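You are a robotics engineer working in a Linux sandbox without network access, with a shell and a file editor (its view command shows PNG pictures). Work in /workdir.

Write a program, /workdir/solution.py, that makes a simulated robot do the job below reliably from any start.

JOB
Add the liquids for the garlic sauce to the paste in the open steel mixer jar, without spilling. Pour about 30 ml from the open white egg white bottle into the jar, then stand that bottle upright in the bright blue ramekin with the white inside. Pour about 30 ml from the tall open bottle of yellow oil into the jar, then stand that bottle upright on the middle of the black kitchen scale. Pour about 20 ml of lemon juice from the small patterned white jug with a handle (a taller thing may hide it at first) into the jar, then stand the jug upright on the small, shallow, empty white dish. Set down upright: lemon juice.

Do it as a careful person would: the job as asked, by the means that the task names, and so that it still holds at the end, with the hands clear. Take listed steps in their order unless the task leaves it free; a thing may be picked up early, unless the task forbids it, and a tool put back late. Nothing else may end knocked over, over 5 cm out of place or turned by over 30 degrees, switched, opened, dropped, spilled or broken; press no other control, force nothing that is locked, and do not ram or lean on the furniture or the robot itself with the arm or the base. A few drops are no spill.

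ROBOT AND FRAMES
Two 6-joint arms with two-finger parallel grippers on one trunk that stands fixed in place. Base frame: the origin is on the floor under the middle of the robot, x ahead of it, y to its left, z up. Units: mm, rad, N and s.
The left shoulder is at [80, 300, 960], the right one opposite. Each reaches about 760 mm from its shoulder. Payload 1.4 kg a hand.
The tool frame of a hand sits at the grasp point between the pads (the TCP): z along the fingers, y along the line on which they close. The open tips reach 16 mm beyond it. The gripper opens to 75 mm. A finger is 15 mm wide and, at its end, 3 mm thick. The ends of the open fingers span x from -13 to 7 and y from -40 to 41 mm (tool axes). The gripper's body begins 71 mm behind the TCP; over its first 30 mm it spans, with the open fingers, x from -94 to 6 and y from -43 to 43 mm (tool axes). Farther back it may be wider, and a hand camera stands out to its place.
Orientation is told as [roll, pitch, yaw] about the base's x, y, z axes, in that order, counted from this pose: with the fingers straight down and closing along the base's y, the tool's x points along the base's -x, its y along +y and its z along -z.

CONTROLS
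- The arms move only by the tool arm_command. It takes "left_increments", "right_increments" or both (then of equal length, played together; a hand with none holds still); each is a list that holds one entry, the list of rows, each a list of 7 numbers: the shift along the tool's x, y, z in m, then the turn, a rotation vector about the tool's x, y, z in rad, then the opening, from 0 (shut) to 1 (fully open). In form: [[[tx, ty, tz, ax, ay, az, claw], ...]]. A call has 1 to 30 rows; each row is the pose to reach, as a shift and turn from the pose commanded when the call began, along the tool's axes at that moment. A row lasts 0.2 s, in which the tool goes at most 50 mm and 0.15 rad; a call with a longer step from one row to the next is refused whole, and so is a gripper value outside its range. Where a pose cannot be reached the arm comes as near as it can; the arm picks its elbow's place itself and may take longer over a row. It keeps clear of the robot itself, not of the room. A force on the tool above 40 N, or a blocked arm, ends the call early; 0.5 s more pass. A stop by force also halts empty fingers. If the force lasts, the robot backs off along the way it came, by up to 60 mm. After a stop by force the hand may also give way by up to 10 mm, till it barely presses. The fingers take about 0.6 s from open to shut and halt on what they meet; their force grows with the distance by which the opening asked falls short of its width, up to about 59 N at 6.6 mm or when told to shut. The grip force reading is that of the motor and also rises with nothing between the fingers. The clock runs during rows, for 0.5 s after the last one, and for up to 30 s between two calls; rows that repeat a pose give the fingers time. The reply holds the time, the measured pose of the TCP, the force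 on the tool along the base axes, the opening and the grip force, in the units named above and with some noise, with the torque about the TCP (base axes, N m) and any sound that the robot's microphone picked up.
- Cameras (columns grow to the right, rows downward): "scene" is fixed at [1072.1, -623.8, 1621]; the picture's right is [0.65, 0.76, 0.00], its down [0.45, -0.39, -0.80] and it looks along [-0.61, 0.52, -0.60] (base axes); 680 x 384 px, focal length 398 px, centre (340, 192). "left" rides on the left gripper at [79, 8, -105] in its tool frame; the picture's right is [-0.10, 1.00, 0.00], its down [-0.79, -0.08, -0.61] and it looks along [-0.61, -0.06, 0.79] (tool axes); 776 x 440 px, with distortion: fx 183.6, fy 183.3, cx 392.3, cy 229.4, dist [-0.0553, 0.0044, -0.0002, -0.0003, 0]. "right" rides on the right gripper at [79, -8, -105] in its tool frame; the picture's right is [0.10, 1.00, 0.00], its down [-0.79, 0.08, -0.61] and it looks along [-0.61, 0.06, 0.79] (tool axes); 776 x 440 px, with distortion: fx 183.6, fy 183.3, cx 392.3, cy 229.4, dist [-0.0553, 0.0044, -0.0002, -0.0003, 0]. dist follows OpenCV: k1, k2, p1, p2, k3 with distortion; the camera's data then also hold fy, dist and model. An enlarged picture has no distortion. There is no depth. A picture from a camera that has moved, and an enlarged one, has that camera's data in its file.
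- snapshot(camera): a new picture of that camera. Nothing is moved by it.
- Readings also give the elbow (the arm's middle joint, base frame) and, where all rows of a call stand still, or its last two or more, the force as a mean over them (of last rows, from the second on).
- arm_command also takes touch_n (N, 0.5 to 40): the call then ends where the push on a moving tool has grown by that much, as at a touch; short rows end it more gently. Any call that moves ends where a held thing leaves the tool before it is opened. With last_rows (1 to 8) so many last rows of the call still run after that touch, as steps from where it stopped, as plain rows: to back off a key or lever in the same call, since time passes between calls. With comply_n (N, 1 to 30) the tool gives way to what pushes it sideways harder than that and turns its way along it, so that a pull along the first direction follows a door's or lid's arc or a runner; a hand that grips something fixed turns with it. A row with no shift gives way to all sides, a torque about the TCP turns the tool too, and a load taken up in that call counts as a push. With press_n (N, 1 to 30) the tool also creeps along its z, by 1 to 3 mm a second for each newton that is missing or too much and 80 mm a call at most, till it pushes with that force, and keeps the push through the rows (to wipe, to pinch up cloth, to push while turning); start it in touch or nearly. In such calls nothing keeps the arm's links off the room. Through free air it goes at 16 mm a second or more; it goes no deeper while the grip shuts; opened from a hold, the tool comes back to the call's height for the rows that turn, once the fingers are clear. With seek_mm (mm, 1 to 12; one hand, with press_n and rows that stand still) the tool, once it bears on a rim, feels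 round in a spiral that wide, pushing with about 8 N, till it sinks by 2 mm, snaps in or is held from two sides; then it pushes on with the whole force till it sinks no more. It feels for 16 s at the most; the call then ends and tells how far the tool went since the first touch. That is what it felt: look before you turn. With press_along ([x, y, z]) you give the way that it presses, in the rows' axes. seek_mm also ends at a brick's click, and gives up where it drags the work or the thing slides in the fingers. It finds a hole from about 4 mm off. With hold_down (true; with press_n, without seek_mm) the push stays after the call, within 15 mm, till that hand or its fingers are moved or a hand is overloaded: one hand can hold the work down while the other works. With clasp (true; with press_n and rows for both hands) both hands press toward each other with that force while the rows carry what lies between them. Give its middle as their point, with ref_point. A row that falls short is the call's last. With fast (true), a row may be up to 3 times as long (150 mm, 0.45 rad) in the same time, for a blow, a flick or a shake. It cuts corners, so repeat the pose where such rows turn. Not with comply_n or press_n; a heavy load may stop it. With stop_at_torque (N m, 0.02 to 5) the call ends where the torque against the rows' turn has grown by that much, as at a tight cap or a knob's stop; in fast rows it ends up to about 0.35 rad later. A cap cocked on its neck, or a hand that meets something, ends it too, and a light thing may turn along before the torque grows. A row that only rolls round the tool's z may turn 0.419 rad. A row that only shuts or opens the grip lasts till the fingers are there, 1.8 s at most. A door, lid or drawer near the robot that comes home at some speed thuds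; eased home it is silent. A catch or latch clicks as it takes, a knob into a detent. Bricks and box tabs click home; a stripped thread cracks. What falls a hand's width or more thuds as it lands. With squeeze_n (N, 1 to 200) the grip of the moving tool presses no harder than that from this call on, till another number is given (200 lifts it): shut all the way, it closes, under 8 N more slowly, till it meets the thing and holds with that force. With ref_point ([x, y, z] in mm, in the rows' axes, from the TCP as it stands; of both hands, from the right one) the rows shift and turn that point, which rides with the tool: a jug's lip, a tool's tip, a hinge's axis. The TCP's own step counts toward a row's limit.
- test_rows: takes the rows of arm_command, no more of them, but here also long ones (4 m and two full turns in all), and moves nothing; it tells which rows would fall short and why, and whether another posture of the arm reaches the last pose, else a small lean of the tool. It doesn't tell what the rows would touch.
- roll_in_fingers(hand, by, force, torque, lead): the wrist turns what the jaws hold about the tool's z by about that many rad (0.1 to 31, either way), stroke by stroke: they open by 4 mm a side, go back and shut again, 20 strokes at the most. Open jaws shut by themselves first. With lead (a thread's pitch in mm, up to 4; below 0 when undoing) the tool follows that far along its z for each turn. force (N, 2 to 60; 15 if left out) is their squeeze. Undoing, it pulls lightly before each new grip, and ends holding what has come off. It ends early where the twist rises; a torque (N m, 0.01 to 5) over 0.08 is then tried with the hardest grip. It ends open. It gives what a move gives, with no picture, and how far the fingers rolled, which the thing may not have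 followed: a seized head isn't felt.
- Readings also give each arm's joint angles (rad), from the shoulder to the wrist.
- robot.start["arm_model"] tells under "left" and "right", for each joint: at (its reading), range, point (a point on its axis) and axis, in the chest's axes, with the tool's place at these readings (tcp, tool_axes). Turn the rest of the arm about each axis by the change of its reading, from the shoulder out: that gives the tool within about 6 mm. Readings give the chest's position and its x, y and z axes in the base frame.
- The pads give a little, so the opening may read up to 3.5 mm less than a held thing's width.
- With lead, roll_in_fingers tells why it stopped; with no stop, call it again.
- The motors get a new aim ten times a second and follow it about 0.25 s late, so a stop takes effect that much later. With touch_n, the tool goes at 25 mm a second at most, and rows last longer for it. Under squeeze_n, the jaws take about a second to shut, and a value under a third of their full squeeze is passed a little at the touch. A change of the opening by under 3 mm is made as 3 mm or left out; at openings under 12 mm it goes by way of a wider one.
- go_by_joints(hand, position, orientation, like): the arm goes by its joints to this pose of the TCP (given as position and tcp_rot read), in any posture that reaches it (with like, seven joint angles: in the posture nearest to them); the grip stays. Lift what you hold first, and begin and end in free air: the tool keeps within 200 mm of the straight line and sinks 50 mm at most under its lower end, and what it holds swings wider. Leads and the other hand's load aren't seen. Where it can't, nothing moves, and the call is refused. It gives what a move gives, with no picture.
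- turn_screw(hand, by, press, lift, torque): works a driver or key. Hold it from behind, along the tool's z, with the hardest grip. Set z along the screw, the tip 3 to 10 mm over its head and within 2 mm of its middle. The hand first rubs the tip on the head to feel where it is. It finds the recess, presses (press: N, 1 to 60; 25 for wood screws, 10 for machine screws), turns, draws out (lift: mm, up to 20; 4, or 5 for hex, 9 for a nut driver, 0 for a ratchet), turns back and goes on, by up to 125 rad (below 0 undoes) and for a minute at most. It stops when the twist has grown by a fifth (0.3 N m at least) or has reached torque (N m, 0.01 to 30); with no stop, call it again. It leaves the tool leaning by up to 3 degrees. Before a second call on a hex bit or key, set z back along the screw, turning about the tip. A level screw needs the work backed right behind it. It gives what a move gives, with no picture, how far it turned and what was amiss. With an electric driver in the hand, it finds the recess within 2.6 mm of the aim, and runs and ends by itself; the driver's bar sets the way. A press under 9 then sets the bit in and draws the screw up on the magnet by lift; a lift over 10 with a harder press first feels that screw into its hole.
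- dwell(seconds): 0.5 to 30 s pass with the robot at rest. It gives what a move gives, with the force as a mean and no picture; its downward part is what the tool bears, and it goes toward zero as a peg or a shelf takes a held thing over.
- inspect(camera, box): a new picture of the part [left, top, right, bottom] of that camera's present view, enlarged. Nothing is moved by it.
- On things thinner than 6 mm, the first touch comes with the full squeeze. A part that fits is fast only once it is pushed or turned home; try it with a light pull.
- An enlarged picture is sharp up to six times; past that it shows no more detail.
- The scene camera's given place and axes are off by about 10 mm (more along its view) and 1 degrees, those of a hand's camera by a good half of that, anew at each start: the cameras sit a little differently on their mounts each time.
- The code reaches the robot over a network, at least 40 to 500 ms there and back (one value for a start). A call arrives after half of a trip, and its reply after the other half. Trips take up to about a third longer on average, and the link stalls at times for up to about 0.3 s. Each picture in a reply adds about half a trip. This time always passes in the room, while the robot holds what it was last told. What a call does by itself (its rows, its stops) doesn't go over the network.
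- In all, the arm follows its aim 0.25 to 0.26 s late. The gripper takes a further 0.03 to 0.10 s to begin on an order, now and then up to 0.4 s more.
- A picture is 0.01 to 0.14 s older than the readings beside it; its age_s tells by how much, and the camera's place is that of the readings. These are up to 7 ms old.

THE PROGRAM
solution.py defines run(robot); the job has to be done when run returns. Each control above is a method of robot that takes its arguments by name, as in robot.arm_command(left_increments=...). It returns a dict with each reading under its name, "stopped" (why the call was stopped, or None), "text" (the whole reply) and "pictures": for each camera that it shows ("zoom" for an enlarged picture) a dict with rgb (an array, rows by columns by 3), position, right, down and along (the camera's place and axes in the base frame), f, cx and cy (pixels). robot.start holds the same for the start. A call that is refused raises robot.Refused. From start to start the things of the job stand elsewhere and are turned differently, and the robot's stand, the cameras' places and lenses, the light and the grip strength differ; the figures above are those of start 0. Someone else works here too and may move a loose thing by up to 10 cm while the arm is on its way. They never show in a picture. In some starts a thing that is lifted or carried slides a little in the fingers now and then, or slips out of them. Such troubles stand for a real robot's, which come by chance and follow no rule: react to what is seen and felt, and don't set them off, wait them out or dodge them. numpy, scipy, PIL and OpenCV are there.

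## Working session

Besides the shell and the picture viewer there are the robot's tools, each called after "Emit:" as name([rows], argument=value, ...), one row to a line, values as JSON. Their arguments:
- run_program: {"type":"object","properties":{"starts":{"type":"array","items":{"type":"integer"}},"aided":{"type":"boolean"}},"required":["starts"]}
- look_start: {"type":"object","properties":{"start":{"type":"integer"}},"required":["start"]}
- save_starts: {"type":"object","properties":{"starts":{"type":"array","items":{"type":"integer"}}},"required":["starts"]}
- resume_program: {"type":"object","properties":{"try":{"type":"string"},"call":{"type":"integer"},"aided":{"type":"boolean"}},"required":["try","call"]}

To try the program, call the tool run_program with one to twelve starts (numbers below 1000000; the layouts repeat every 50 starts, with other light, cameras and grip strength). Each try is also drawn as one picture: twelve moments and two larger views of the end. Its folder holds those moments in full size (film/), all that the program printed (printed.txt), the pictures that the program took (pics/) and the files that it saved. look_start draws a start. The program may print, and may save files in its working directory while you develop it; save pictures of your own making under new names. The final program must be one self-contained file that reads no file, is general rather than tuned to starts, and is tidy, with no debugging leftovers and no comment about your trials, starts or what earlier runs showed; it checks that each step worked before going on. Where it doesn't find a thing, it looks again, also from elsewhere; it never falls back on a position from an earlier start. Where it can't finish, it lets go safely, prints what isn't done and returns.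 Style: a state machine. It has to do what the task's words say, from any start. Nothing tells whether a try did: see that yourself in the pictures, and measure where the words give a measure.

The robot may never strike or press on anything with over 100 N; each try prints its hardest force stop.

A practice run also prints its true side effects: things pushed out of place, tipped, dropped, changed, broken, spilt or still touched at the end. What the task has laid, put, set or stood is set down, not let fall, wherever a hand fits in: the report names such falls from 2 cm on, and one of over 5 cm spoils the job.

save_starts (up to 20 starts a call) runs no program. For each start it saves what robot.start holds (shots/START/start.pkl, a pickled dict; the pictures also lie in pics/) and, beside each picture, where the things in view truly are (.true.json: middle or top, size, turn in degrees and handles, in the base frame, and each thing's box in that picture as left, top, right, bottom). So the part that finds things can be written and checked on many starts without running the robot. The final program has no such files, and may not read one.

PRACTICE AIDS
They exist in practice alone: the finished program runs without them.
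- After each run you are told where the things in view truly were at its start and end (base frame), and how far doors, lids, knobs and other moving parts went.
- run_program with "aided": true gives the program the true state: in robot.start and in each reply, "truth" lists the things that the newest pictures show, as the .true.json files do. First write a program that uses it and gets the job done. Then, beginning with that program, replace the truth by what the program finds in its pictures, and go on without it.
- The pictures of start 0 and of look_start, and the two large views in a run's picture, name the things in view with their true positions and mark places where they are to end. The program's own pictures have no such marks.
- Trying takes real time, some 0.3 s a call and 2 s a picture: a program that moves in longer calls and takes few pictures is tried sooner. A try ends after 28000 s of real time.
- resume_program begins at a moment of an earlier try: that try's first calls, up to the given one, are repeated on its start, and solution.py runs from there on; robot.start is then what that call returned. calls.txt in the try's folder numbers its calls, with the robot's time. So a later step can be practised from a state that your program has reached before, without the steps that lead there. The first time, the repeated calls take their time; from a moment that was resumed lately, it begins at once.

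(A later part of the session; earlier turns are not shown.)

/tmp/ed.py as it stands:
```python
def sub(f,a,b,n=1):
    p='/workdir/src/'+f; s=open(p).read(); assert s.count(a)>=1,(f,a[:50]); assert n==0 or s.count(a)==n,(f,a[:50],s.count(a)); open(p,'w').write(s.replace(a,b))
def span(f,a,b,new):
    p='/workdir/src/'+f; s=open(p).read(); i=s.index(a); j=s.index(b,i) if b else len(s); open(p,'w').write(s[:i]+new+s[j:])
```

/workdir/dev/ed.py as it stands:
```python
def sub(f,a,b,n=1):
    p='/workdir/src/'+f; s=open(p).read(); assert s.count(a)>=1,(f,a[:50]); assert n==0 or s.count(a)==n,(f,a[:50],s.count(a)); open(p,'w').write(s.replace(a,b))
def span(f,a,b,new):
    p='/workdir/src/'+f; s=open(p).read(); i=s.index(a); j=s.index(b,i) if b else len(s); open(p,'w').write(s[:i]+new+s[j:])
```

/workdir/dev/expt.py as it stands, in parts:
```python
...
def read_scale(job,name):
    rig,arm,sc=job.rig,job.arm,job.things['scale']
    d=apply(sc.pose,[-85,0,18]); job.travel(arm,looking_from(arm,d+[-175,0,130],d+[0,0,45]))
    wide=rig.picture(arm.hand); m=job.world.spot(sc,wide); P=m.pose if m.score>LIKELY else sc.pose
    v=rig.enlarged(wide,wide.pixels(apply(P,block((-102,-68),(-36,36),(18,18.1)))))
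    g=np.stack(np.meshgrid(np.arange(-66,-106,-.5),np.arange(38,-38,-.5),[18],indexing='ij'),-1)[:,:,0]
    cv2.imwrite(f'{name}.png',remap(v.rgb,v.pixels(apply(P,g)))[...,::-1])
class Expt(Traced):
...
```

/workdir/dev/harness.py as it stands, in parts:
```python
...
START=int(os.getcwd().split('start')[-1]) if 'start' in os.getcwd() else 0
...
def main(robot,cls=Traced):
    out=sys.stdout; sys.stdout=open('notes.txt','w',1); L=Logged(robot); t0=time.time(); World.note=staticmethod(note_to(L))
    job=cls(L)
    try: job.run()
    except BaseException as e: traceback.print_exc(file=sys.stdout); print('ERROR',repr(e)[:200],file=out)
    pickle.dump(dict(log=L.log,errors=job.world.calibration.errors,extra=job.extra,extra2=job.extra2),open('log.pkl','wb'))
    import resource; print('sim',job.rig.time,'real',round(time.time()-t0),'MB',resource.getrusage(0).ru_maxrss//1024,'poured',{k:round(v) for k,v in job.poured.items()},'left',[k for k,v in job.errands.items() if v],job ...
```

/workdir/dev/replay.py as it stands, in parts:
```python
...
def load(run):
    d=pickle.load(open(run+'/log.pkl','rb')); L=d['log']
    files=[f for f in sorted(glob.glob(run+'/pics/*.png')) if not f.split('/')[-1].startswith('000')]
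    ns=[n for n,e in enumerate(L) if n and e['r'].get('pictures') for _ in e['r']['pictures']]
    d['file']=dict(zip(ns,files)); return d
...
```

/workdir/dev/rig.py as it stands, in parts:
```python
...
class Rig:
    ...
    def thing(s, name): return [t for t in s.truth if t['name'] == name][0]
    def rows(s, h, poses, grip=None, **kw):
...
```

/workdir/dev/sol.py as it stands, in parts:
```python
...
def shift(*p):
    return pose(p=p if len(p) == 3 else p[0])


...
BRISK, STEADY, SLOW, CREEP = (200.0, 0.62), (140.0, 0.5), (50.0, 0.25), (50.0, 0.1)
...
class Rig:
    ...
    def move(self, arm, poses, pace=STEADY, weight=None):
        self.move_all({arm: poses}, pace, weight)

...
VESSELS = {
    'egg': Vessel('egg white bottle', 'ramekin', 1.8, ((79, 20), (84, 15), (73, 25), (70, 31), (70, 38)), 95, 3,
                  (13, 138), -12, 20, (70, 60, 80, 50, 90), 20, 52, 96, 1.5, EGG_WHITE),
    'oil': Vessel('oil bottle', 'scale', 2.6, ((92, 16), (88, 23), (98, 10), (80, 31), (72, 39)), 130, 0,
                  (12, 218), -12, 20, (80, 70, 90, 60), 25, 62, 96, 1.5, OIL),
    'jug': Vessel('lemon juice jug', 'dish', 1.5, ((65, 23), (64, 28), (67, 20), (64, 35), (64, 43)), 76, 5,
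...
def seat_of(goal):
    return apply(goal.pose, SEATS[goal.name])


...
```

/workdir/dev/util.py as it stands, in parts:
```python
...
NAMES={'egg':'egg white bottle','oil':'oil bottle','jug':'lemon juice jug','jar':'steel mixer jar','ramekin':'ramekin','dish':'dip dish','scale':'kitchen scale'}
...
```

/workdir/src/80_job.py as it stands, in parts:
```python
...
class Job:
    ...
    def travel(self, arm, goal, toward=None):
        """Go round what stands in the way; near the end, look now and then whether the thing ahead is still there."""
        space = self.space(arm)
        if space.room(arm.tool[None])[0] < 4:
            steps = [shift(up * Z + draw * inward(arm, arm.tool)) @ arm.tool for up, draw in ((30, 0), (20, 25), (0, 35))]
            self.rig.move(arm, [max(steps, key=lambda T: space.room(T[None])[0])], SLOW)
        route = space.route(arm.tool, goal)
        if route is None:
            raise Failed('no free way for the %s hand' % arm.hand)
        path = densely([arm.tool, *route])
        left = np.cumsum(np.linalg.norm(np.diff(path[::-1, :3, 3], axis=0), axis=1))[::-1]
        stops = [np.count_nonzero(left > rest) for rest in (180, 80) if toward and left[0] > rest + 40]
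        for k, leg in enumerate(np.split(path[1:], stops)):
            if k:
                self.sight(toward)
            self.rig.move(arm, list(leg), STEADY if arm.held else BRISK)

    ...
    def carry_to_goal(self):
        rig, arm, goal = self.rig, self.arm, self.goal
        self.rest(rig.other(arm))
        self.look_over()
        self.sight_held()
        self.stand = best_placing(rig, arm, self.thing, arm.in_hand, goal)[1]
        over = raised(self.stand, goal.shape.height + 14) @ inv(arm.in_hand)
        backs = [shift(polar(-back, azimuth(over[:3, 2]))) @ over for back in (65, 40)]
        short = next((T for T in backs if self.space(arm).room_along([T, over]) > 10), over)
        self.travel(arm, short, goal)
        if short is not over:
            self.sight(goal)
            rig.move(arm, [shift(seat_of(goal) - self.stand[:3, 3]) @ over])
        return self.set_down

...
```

Emit:
run_program(starts=[23,26,27,29], aided=true)

```text
start 23: the program ran to its end; ended at 240 s after 243 calls; force stops 0; side effects: none; picture: runs/029_start23/film.png
truly, at the start (base frame, mm): egg white bottle middle [545.0, 188.0, 969.0], turned 8.0 degrees; steel mixer jar middle [554.0, -20.0, 986.0], turned -180.0 degrees; ramekin middle [557.0, 354.0, 923.0], turned -109.0 degrees; oil bottle middle [591.0, -158.0, 1009.0], turned -98.0 degrees; kitchen scale pan top [498.0, -350.0, 918.0], turned -90.0 degrees; lemon juice jug middle [640.0, -273.0, 940.0], turned -82.0 degrees; dip dish middle [406.0, -172.0, 913.0], turned 0.0 degrees; kitchen scale tare button middle [394.0, -405.0, 919.0], slid to -0.0 (shut 0.0, open 2.0); egg white bottle cap middle [450.0, 350.0, 908.0], turned -90.0 degrees; kitchen scale middle [480.0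, -350.0, 909.0], turned -90.0 degrees; lid clip middle [410.0, 591.0, 918.0], turned to 0.0 degrees (shut 0.0, open 95.0); lid clip middle [536.0, 534.0, 918.0], turned to 0.0 degrees (shut 0.0, open 95.0); domed lid middle [490.0, 600.0, 950.0], turned -90.0 degrees; small feed cap middle [490.0, 600.0, 1004.0], turned -90.0 degrees; top drawer middle [589.0, -58.0, 779.0], slid to 0.0 (shut 0.0, open 475.0); salt pot middle [650.0, -515.0, 920.0], turned -90.0 degrees
truly, at the end (base frame, mm): egg white bottle middle [558.0, 358.0, 977.0], turned 25.0 degrees; steel mixer jar middle [554.0, -20.0, 986.0], turned -180.0 degrees; ramekin middle [557.0, 354.0, 923.0], turned -109.0 degrees; oil bottle middle [497.0, -351.0, 1027.0], turned -129.0 degrees; kitchen scale pan top [498.0, -350.0, 918.0], turned -90.0 degrees; lemon juice jug middle [425.0, -179.0, 948.0], turned -22.0 degrees; dip dish middle [406.0, -172.0, 913.0], turned 0.0 degrees; kitchen scale tare button middle [394.0, -405.0, 919.0], slid to -0.0 (shut 0.0, open 2.0); egg white bottle cap middle [450.0, 350.0, 908.0], turned -90.0 degrees; kitchen scale middle [480.0, -350.0, 909.0], turned -90.0 degrees; small feed cap middle [490.0, 600.0, 1004.0], turned -90.0 degrees; lid clip middle [410.0, 591.0, 918.0], turned to 0.0 degrees (shut 0.0, open 95.0); lid clip middle [536.0, 534.0, 918.0], turned to 0.0 degrees (shut 0.0, open 95.0); domed lid middle [490.0, 600.0, 950.0], turned -90.0 degrees; salt pot middle [650.0, -515.0, 920.0], turned -90.0 degrees; speed dial middle [662.0, 103.0, 970.0], turned to 0.0 degrees (shut 0.0, open 120.0)
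truly, parts that move: kitchen scale tare button slides from 0 (shut) to 2 (open) mm: -0 at the start, -0 to -0 on the way, -0 at the end; lid clip turns from 0 (shut) to 95 (open) degrees: 0 at the start, 0 to 0 on the way, 0 at the end; lid clip turns from 0 (shut) to 95 (open) degrees: 0 at the start, 0 to 0 on the way, 0 at the end; top drawer slides from 0 (shut) to 475 (open) mm: 0 at the start, 0 to 0 on the way, 0 at the end; speed dial turns from 0 (shut) to 120 (open) degrees: 0 at the start, 0 to 0 on the way, 0 at the end; lid clip turns from 0 (shut) to 95 (open) degrees: 0 at the start, 0 to 0 on the way, 0 at the end; overload reset button slides from 0 (shut) to 3 (open) mm: -0 at the start, -0 to -0 on the way, -0 at the end; drive coupler turns from 0 (shut) to 360 (open) degrees: -0 at the start, -0 to -0 on the way, -0 at the end
sim 240.0 real 714 MB 472 poured {'egg': 0, 'oil': 0, 'jug': 0} left [] ['FAKE egg [-55. -37.]', '30 approach: the egg is not where it was', 'FAKE jar [ 20. -97.]', '130 carry_to_jar: the jar is not where it was', 'FAKE scale [ 85. -23.]', '153 carry_to_goal: the scale is not where it was', 'FAKE dish [81.  8.]', '223 carry_to_goal: the dish is not where it was']

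start 26: the program ran to its end; ended at 401 s after 356 calls; force stops 0; side effects: lemon jug tipped; spilled 64 ml or g; something was spilt; picture: runs/029_start26/film.png
truly, at the start (base frame, mm): egg white bottle middle [436.0, 294.0, 969.0], turned -125.0 degrees; steel mixer jar middle [551.0, 12.0, 986.0], turned -89.0 degrees; ramekin middle [541.0, 258.0, 923.0], turned 75.0 degrees; oil bottle middle [529.0, -153.0, 1009.0], turned 121.0 degrees; kitchen scale pan top [498.0, -300.0, 918.0], turned -90.0 degrees; lemon juice jug middle [638.0, -184.0, 940.0], turned 92.0 degrees; dip dish middle [393.0, -143.0, 913.0], turned 7.0 degrees; kitchen scale tare button middle [394.0, -355.0, 919.0], slid to -0.0 (shut 0.0, open 2.0); kitchen scale middle [480.0, -300.0, 909.0], turned -90.0 degrees; egg white bottle cap middle [450.0, 400.0, 908.0], turned -90.0 degrees; lid clip middle [410.0, 641.0, 918.0], turned to 0.0 degrees (shut 0.0, open 95.0); domed lid middle [490.0, 650.0, 950.0], turned -90.0 degrees; lid clip middle [536.0, 584.0, 918.0], turned to 0.0 degrees (shut 0.0, open 95.0); small feed cap middle [490.0, 650.0, 1004.0], turned -90.0 degrees; salt pot middle [650.0, -465.0, 920.0], turned -90.0 degrees; top drawer middle [589.0, -8.0, 779.0], slid to 0.0 (shut 0.0, open 475.0)
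truly, at the end (base frame, mm): egg white bottle middle [540.0, 259.0, 977.0], turned -128.0 degrees; steel mixer jar middle [551.0, 12.0, 986.0], turned -89.0 degrees; ramekin middle [541.0, 258.0, 923.0], turned 75.0 degrees; oil bottle middle [498.0, -301.0, 1027.0], turned 129.0 degrees; kitchen scale pan top [498.0, -300.0, 918.0], turned -90.0 degrees; lemon juice jug middle [625.0, -138.0, 923.0], turned -19.0 degrees; dip dish middle [393.0, -143.0, 913.0], turned 7.0 degrees; kitchen scale tare button middle [394.0, -355.0, 919.0], slid to -0.0 (shut 0.0, open 2.0); egg white bottle cap middle [450.0, 400.0, 908.0], turned -90.0 degrees; kitchen scale middle [480.0, -300.0, 909.0], turned -90.0 degrees; small feed cap middle [490.0, 650.0, 1004.0], turned -90.0 degrees; lid clip middle [536.0, 584.0, 918.0], turned to 0.0 degrees (shut 0.0, open 95.0); lid clip middle [410.0, 641.0, 918.0], turned to 0.0 degrees (shut 0.0, open 95.0); domed lid middle [490.0, 650.0, 950.0], turned -90.0 degrees; salt pot middle [650.0, -465.0, 920.0], turned -90.0 degrees; speed dial middle [662.0, 153.0, 970.0], turned to 0.0 degrees (shut 0.0, open 120.0)
truly, parts that move: kitchen scale tare button slides from 0 (shut) to 2 (open) mm: -0 at the start, -0 to -0 on the way, -0 at the end; lid clip turns from 0 (shut) to 95 (open) degrees: 0 at the start, 0 to 0 on the way, 0 at the end; lid clip turns from 0 (shut) to 95 (open) degrees: 0 at the start, 0 to 0 on the way, 0 at the end; top drawer slides from 0 (shut) to 475 (open) mm: 0 at the start, 0 to 0 on the way, 0 at the end; speed dial turns from 0 (shut) to 120 (open) degrees: 0 at the start, 0 to 0 on the way, 0 at the end; lid clip turns from 0 (shut) to 95 (open) degrees: 0 at the start, 0 to 0 on the way, 0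 at the end; drive coupler turns from 0 (shut) to 360 (open) degrees: -0 at the start, -0 to -0 on the way, -0 at the end; overload reset button slides from 0 (shut) to 3 (open) mm: -0 at the start, -0 to -0 on the way, -0 at the end
sim 400.5 real 1890 MB 655 poured {'egg': 0, 'oil': 0, 'jug': 0} left ['jug'] ['FAKE jar [44. 38.]', '53 carry_to_jar: the jar is not where it was', 'FAKE ramekin [ 64. -39.]', '75 carry_to_goal: the ramekin is not where it was', 'FAKE oil [-57.  39.]', '107 approach: the oil is not where it was', 'FAKE jug [ 28. -69.]', '183 approach: the jug is not where it was', '218 carry_to_jar: stopped in row 5 (right hand): the held thing left the tool; the comma', '236 approach: the jug is not where it was', '292 search: not found: jug', '348 search: not found: jug']

start 27: the program ran to its end; ended at 321 s after 253 calls; force stops 0; side effects: none; picture: runs/029_start27/film.png
truly, at the start (base frame, mm): egg white bottle middle [626.0, 120.0, 969.0], turned -161.0 degrees; steel mixer jar middle [654.0, -20.0, 986.0], turned -180.0 degrees; ramekin middle [548.0, 254.0, 923.0], turned 107.0 degrees; oil bottle middle [629.0, -203.0, 1009.0], turned -36.0 degrees; kitchen scale pan top [598.0, -350.0, 918.0], turned -90.0 degrees; lemon juice jug middle [721.0, -182.0, 940.0], turned 83.0 degrees; dip dish middle [510.0, -140.0, 913.0], turned -90.0 degrees; kitchen scale tare button middle [494.0, -405.0, 919.0], slid to -0.0 (shut 0.0, open 2.0); egg white bottle cap middle [550.0, 350.0, 908.0], turned -90.0 degrees; kitchen scale middle [580.0, -350.0, 909.0], turned -90.0 degrees; lid clip middle [510.0, 591.0, 918.0], turned to 0.0 degrees (shut 0.0, open 95.0); lid clip middle [636.0, 534.0, 918.0], turned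 to 0.0 degrees (shut 0.0, open 95.0); domed lid middle [590.0, 600.0, 950.0], turned -90.0 degrees; small feed cap middle [590.0, 600.0, 1004.0], turned -90.0 degrees; top drawer middle [689.0, -58.0, 779.0], slid to 0.0 (shut 0.0, open 475.0); salt pot middle [750.0, -515.0, 920.0], turned -90.0 degrees
truly, at the end (base frame, mm): egg white bottle middle [547.0, 257.0, 977.0], turned -148.0 degrees; steel mixer jar middle [654.0, -20.0, 986.0], turned -180.0 degrees; ramekin middle [548.0, 254.0, 923.0], turned 107.0 degrees; oil bottle middle [598.0, -351.0, 1027.0], turned -46.0 degrees; kitchen scale pan top [598.0, -350.0, 918.0], turned -90.0 degrees; lemon juice jug middle [523.0, -126.0, 948.0], turned 62.0 degrees; dip dish middle [510.0, -140.0, 913.0], turned -90.0 degrees; kitchen scale tare button middle [494.0, -405.0, 919.0], slid to -0.0 (shut 0.0, open 2.0); egg white bottle cap middle [550.0, 350.0, 908.0], turned -90.0 degrees; kitchen scale middle [580.0, -350.0, 909.0], turned -90.0 degrees; small feed cap middle [590.0, 600.0, 1004.0], turned -90.0 degrees; lid clip middle [510.0, 591.0, 918.0], turned to 0.0 degrees (shut 0.0, open 95.0); domed lid middle [590.0, 600.0, 950.0], turned -90.0 degrees; lid clip middle [636.0, 534.0, 918.0], turned to 0.0 degrees (shut 0.0, open 95.0)
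truly, parts that move: kitchen scale tare button slides from 0 (shut) to 2 (open) mm: -0 at the start, -0 to -0 on the way, -0 at the end; lid clip turns from 0 (shut) to 95 (open) degrees: 0 at the start, 0 to 0 on the way, 0 at the end; lid clip turns from 0 (shut) to 95 (open) degrees: 0 at the start, 0 to 0 on the way, 0 at the end; top drawer slides from 0 (shut) to 475 (open) mm: 0 at the start, 0 to 0 on the way, 0 at the end; lid clip turns from 0 (shut) to 95 (open) degrees: 0 at the start, 0 to 0 on the way, 0 at the end; speed dial turns from 0 (shut) to 120 (open) degrees: 0 at the start, 0 to 0 on the way, 0 at the end; drive coupler turns from 0 (shut) to 360 (open) degrees: -0 at the start, -0 to -0 on the way, -0 at the end; overload reset button slides from 0 (shut) to 3 (open) mm: -0 at the start, -0 to -0 on the way, -0 at the end
sim 320.9 real 823 MB 469 poured {'egg': 0, 'oil': 0, 'jug': 0} left [] ['FAKE ramekin [-47.   8.]', '65 carry_to_goal: the ramekin is not where it was', 'FAKE oil [-46.   8.]', '99 approach: the oil is not where it was', 'FAKE jug [-81.  47.]', '175 approach: the jug is not where it was', 'FAKE dish [ 97. -11.]', '229 carry_to_goal: the dish is not where it was']

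start 29: the program ran to its end; ended at 276 s after 237 calls; force stops 0; side effects: none; picture: runs/029_start29/film.png
truly, at the start (base frame, mm): egg white bottle middle [547.0, 118.0, 969.0], turned -42.0 degrees; steel mixer jar middle [554.0, -20.0, 986.0], turned -180.0 degrees; ramekin middle [529.0, 260.0, 923.0], turned 4.0 degrees; oil bottle middle [598.0, -170.0, 1009.0], turned -42.0 degrees; kitchen scale pan top [498.0, -350.0, 918.0], turned -90.0 degrees; lemon juice jug middle [646.0, -297.0, 940.0], turned -83.0 degrees; dip dish middle [390.0, -167.0, 913.0], turned 0.0 degrees; egg white bottle cap middle [450.0, 350.0, 908.0], turned -90.0 degrees; kitchen scale middle [480.0, -350.0, 909.0], turned -90.0 degrees; lid clip middle [410.0, 591.0, 918.0], turned to 0.0 degrees (shut 0.0, open 95.0); lid clip middle [536.0, 534.0, 918.0], turned to 0.0 degrees (shut 0.0, open 95.0); domed lid middle [490.0, 600.0, 950.0], turned -90.0 degrees; small feed cap middle [490.0, 600.0, 1004.0], turned -90.0 degrees; top drawer middle [589.0, -58.0, 779.0], slid to 0.0 (shut 0.0, open 475.0); salt pot middle [650.0, -515.0, 920.0], turned -90.0 degrees; speed dial middle [662.0, 103.0, 970.0], turned to 0.0 degrees (shut 0.0, open 120.0)
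truly, at the end (base frame, mm): egg white bottle middle [529.0, 263.0, 977.0], turned -25.0 degrees; steel mixer jar middle [554.0, -20.0, 986.0], turned -180.0 degrees; ramekin middle [529.0, 260.0, 923.0], turned 4.0 degrees; oil bottle middle [498.0, -351.0, 1027.0], turned -67.0 degrees; kitchen scale pan top [498.0, -350.0, 918.0], turned -90.0 degrees; lemon juice jug middle [408.0, -171.0, 948.0], turned -20.0 degrees; dip dish middle [390.0, -167.0, 913.0], turned 0.0 degrees; kitchen scale tare button middle [394.0, -405.0, 919.0], slid to -0.0 (shut 0.0, open 2.0); egg white bottle cap middle [450.0, 350.0, 908.0], turned -90.0 degrees; kitchen scale middle [480.0, -350.0, 909.0], turned -90.0 degrees; small feed cap middle [490.0, 600.0, 1004.0], turned -90.0 degrees; lid clip middle [410.0, 591.0, 918.0], turned to 0.0 degrees (shut 0.0, open 95.0); lid clip middle [536.0, 534.0, 918.0], turned to 0.0 degrees (shut 0.0, open 95.0); domed lid middle [490.0, 600.0, 950.0], turned -90.0 degrees; salt pot middle [650.0, -515.0, 920.0], turned -90.0 degrees; speed dial middle [662.0, 103.0, 970.0], turned to 0.0 degrees (shut 0.0, open 120.0)
truly, parts that move: lid clip turns from 0 (shut) to 95 (open) degrees: 0 at the start, 0 to 0 on the way, 0 at the end; lid clip turns from 0 (shut) to 95 (open) degrees: 0 at the start, 0 to 0 on the way, 0 at the end; top drawer slides from 0 (shut) to 475 (open) mm: 0 at the start, 0 to 0 on the way, 0 at the end; speed dial turns from 0 (shut) to 120 (open) degrees: 0 at the start, 0 to 0 on the way, 0 at the end; kitchen scale tare button slides from 0 (shut) to 2 (open) mm: -0 at the start, -0 to -0 on the way, -0 at the end; lid clip turns from 0 (shut) to 95 (open) degrees: 0 at the start, 0 to 0 on the way, 0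 at the end; overload reset button slides from 0 (shut) to 3 (open) mm: -0 at the start, -0 to -0 on the way, -0 at the end; drive coupler turns from 0 (shut) to 360 (open) degrees: -0 at the start, -0 to -0 on the way, -0 at the end
sim 276.1 real 765 MB 460 poured {'egg': 0, 'oil': 0, 'jug': 0} left [] ['FAKE egg [-57.  -7.]', '31 approach: the egg is not where it was', 'FAKE scale [ 38. -45.]', '135 carry_to_goal: the scale is not where it was', 'FAKE jug [-25.  77.]', '166 approach: the jug is not where it was', 'FAKE jar [-25. -78.]', '203 carry_to_jar: the jar is not where it was']
```

```bash
cd /workdir/dev; awk '$1>=183 && $1<=237 || !/^ *[0-9]/' ../runs/029_start26/notes.txt | grep -v "stays\|truth" | cut -c1-260 | tail -32; python3 - <<'E'
from util import *
np.set_printoptions(precision=1,suppress=True,linewidth=200)
d=pickle.load(open('../runs/029_start26/log.pkl','rb'))
for n,e in enumerate(d['log']):
    if 200<=n<=222:
        r=e['r']; t=[t for t in r.get('truth') or [] if t['name']==NAMES['jug']]
        print(n,e['name'],e['kw'].get('camera',''),len(e['kw'].get('right_increments',[[]])[0]),r.get('t'),r.get('right_position'),r.get('right_tcp_rot'),r.get('right_gripper_width'),r.get('right_finger_force'),[(x['centre'],x['yaw'],x.get('tilt')) for x in t])
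E
```

```text
188 STATE approach 165.00
194 grip -7.44 right -11.04 64 28
196 sight jug 0.59 1.00 [-4.3  0.5 -2.1  0.1 -0.  -0. ]
198 sight jug 0.52 1.00 [-0.6 -3.6  0.7  0.1  0.1 -1.9]
199 STATE reach_in 176.10
200 sight jug 0.50 1.00 [-0.6 -0.1 -0.5  0.1  0.2  0.2]
202 sight jug 0.45 1.00 [ 1.4  0.   0.1  0.4 -0.1  2. ]
204 sight jug 0.49 0.95 [-8.4  2.4  1.7 -0.   0.1  3.7]
207 STATE close 184.20
208 closed 48.80
209 sight jug 0.51 0.87 [ 0.3 -1.8  0.4 -0.3  0.1 -1.6]
209 first 0.51 0.86 [ 0.  -0.3  0.  -0.4  0.2 -0. ]
209 STATE lift 185.80
211 held 0.51 0.55 0.91 [-1.5  0.5 -0.9  0.4 -0.9 -0. ] 2.16 48.80
211 STATE choose 188.30
211 STATE carry_to_jar 188.30
216 pour -0.26 -72.45 15 45 aside -77.00
217    STOPPED stopped in row 5 (right hand): the held thing left the tool; the commanded pose is now the measured one
carry to jar: stopped in row 5 (right hand): the held thing left the tool; the commanded pose is now the measured one
218 STATE recover 192.20
225 find jug -0.19 [0.20 0.17]
225 STATE choose 195.50
225 STATE approach 195.50
231 find jug -0.09 [0.19]
231 grip -13.16 right -10.17 64 35
233 sight jug 0.15 0.84 [ 0.8 -9.1 -1.3 -0.  -0.  -2.9]
236 find jug -0.16 [0.18 0.22]
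approach: the jug is not where it was
236 STATE recover 203.60
search: not found: jug
search: not found: jug
Not done: pour the lemon juice jug, place the lemon juice jug
200 snapshot right 0 None None None None None [([638.0, -184.0, 940.0], 92.0, 0)]
201 arm_command  5 177.8 [586.4, -188.8, 986.2] [-0.153, -1.07, -0.091] 74.6 0.1 [([638.0, -184.0, 940.0], 92.0, 0)]
202 snapshot right 0 None None None None None [([638.0, -184.0, 940.0], 92.0, 0)]
203 arm_command  14 181.3 [642.8, -195.0, 954.9] [-0.161, -1.075, -0.08] 74.6 0.1 [([656.0, -180.0, 940.0], 32.0, 0)]
204 snapshot right 0 None None None None None [([656.0, -180.0, 940.0], 32.0, 0)]
205 arm_command  3 182.6 [637.1, -184.6, 957.0] [-0.178, -1.059, -0.07] 74.6 0.1 [([656.0, -180.0, 940.0], 32.0, 0)]
206 arm_command  1 183.4 [641.1, -182.3, 964.9] [-0.143, -1.073, -0.099] 74.6 0.0 [([656.0, -180.0, 940.0], 32.0, 0)]
207 arm_command  1 184.2 [640.7, -183.5, 963.8] [-0.16, -1.073, -0.082] 74.6 0.0 [([656.0, -180.0, 940.0], 32.0, 0)]
208 arm_command  4 185.8 [640.6, -183.9, 962.5] [-0.164, -1.079, -0.08] 48.8 49.4 [([656.0, -180.0, 940.0], 32.0, 0)]
209 snapshot right 0 None None None None None [([656.0, -180.0, 940.0], 32.0, 0)]
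210 arm_command  9 188.3 [627.7, -188.1, 992.2] [-0.19, -1.064, -0.063] 48.8 49.5 [([642.0, -184.0, 968.0], 32.0, 1)]
211 snapshot right 0 None None None None None [([642.0, -184.0, 968.0], 32.0, 1)]
212 inspect scene 0 None None None None None [([642.0, -184.0, 968.0], 32.0, 1)]
213 inspect scene 0 None None None None None [([642.0, -184.0, 968.0], 32.0, 1)]
214 inspect scene 0 None None None None None [([643.0, -184.0, 968.0], 32.0, 1)]
215 snapshot left 0 None None None None None [([643.0, -184.0, 968.0], 32.0, 1)]
216 snapshot right 0 None None None None None [([643.0, -184.0, 968.0], 32.0, 1)]
217 arm_command  9 191.4 [568.6, -200.0, 1083.5] [-0.124, -1.127, -0.129] 0.0 38.7 [([625.0, -138.0, 923.0], -19.0, 96)]
218 go_by_joints  0 192.2 [568.6, -200.2, 1083.6] [-0.124, -1.127, -0.129] 0.0 38.1 [([625.0, -138.0, 923.0], -19.0, 96)]
219 arm_command  4 193.9 [568.6, -199.9, 1083.7] [-0.124, -1.129, -0.129] 74.6 0.0 [([625.0, -138.0, 923.0], -19.0, 96)]
220 arm_command  5 195.5 [507.5, -189.6, 1110.0] [-0.138, -1.127, -0.115] 74.6 0.0 [([625.0, -138.0, 923.0], -19.0, 96)]
221 inspect scene 0 None None None None None [([625.0, -138.0, 923.0], -19.0, 96)]
222 inspect scene 0 None None None None None [([625.0, -138.0, 923.0], -19.0, 96)]
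```

```bash
cd /workdir/dev; cat > t_slips.py <<'E'
from util import *
import glob,os
np.set_printoptions(precision=0,suppress=True,linewidth=200)
for r in sorted(glob.glob('../runs/0*')):
    if not os.path.exists(r+'/log.pkl'): continue
    try: d=pickle.load(open(r+'/log.pkl','rb')); log=d['log'] if isinstance(d,dict) else d
    except Exception: continue
    prev=None
    for n,e in enumerate(log):
        if not isinstance(e,dict) or 'r' not in e: break
        R=e['r']
        if R.get('stopped') and 'left the tool' in R['stopped']:
            h='right' if 'right hand' in R['stopped'] else 'left'; rows=np.array(e['kw'][h+'_increments'][0])
            g=next(x['r'] for x in log[n::-1] if x['r'].get(h+'_gripper_width',0)>70)
            t=[(x['centre'],x.get('tilt')) for x in R.get('truth') or [] if x['name']==NAMES['jug']]
            print(r[8:],n,R['stopped'][11:17],'of',len(rows),'w',prev[h+'_gripper_width'],'F',prev[h+'_finger_force'],'from',np.array(prev[h+'_position'])-g[h+'_position'],'to',np.array(R[h+'_position'])-g[h+'_position'],'steps',np.linalg.norm(rows[:,:3],axis=1)*1000,t)
        if 'left_position' in R: prev=R
E
python3 t_slips.py | cut -c1-230; ls ../runs/029_start26/film
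```

```text
00_0s.png
01_45s.png
02_70s.png
03_87s.png
04_105s.png
05_132s.png
06_156s.png
07_194s.png
08_233s.png
09_282s.png
10_353s.png
11_401s.pngTraceback (most recent call last):
  File "/workdir/dev/t_slips.py", line 13, in <module>
    h='right' if 'right hand' in R['stopped'] else 'left'; rows=np.array(e['kw'][h+'_increments'][0])
                                                                         ~^^^^^^
KeyError: 'kw'
```

```bash
cd /workdir/dev; sed -i "s/if R.get('stopped') and 'left the tool'/if 'kw' in e and R.get('stopped') and 'left the tool'/" t_slips.py; python3 t_slips.py 2>&1| cut -c1-250; grep -l "left the tool" ../runs/*/printed.txt ../runs/*/notes.txt; grep -h "SLID" ../runs/02[1-9]*/notes.txt | wc -l
```

```text
019_start0 53 row 5  of 12 w 52.3 F 58.8 from [-12.  -2.  36.] to [-46. -39. 114.] steps [  9.  27.  51.  61.  78. 100. 124. 149. 174. 181. 179. 178.] [([730.0, -220.0, 940.0], 0)]
020_start13 79 row 8  of 8 w 49.3 F 55.5 from [-0.  0. -0.] to [-8.  1. 49.] steps [ 3. 10. 19. 29. 38. 47. 53. 56.] [([602.0, -363.0, 958.0], 0)]
023_start11 85 row 9  of 9 w 49.6 F 57.0 from [0. 0. 0.] to [-9. -2. 46.] steps [ 3.  9. 19. 28. 37. 44. 52. 58. 61.] [([717.0, -201.0, 940.0], 0)]
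023_start5 270 row 8  of 8 w 49.0 F 51.7 from [ 1. -1.  2.] to [-4. -4. 60.] steps [ 3. 10. 20. 29. 38. 47. 53. 57.] [([653.0, -203.0, 940.0], 0)]
023_start5 300 row 8  of 9 w 49.0 F 51.7 from [0. 0. 1.] to [-2.  0. 53.] steps [ 3.  9. 18. 27. 36. 44. 52. 58. 61.] [([650.0, -204.0, 940.0], 0)]
025_start153 129 row 8  of 9 w 51.3 F 50.5 from [-2. -0. -3.] to [ 1. -1. 56.] steps [ 3. 10. 20. 29. 39. 49. 59. 65. 68.] [([510.0, -362.0, 958.0], 0)]
025_start153 361 row 9  of 9 w 48.5 F 49.9 from [ 1. -0.  1.] to [ 5. -0. 62.] steps [ 3. 10. 19. 28. 37. 47. 57. 63. 66.] [([514.0, -345.0, 958.0], 0)]
026_start62 135 row 10 of 10 w 48.6 F 57.7 from [ 0.  1. -0.] to [ 5.  1. 63.] steps [ 3.  9. 18. 27. 36. 45. 54. 64. 70. 73.] [([617.0, -348.0, 958.0], 0)]
029_start26 217 row 5  of 9 w 48.8 F 49.5 from [-13.  -5.  28.] to [-72. -16. 120.] steps [  9.  26.  52.  79. 105. 131. 146. 158. 165.] [([625.0, -138.0, 923.0], 96)]
../runs/013_start0/printed.txt
../runs/019_start0/printed.txt
../runs/020_start13/printed.txt
../runs/023_start11/printed.txt
../runs/023_start5/printed.txt
../runs/025_start153/printed.txt
../runs/026_start62/printed.txt
../runs/029_start26/printed.txt
../runs/019_start0/notes.txt
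../runs/020_start13/notes.txt
../runs/023_start11/notes.txt
../runs/023_start5/notes.txt
../runs/025_start153/notes.txt
../runs/026_start62/notes.txt
../runs/029_start26/notes.txt
39
```

```bash
cd /workdir/dev; python3 - <<'E'
from ed import *
sub('80_job.py',"STEADY if arm.held else BRISK","SLOW if arm.held else BRISK")
sub('80_job.py',"rig.move(arm, [shift(seat_of(goal) - self.stand[:3, 3]) @ over])","rig.move(arm, [shift(seat_of(goal) - self.stand[:3, 3]) @ over], SLOW)")
E
python3 build.py
cat > script.py <<'E'
from expt import *
class Script(Traced):
    steps=[]   # (vessel, goal, pour)
    def next_step(self):
        self.errands={k:[] for k in VESSELS}
        if not self.steps: self.troubles.append(('est',self.estimates)); return None
        k,goal,pour=self.steps.pop(0); VESSELS[k].goal=goal; self.errands[k]=['pour']*pour+['place']
        return self.choose
    def survey(self):
        n=super().survey(); self.estimates=[]; self.next_step(); return n
    look_over=lambda self: Expt.look_over(self)
    def release(self):
        n=super().release(); k=self.thing.name
        if self.errand: return n
        if self.goal.name=='scale':
            read_scale(self,f'w{self.weighings}'); self.weighings+=1
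            self.estimates.append((k,round(self.poured[k],1))); self.poured[k]=0.0
        return self.next_step()
E
cat > ../solution.py <<'E'
import sys; sys.path.insert(0,'/workdir/dev')
from script import *
S='scale'
both=[('oil',S,0),('oil',S,1),('oil','dish',0),('jug',S,0),('jug',S,1)]
egg=[('egg',S,0),('egg',S,1),('egg',S,1)]
Script.steps={200:egg,201:egg,250:egg,65:both,67:both,56:both}.get(START)
def run(robot): main(robot,Script if Script.steps else Traced)
E
```

```text
(no output)
```

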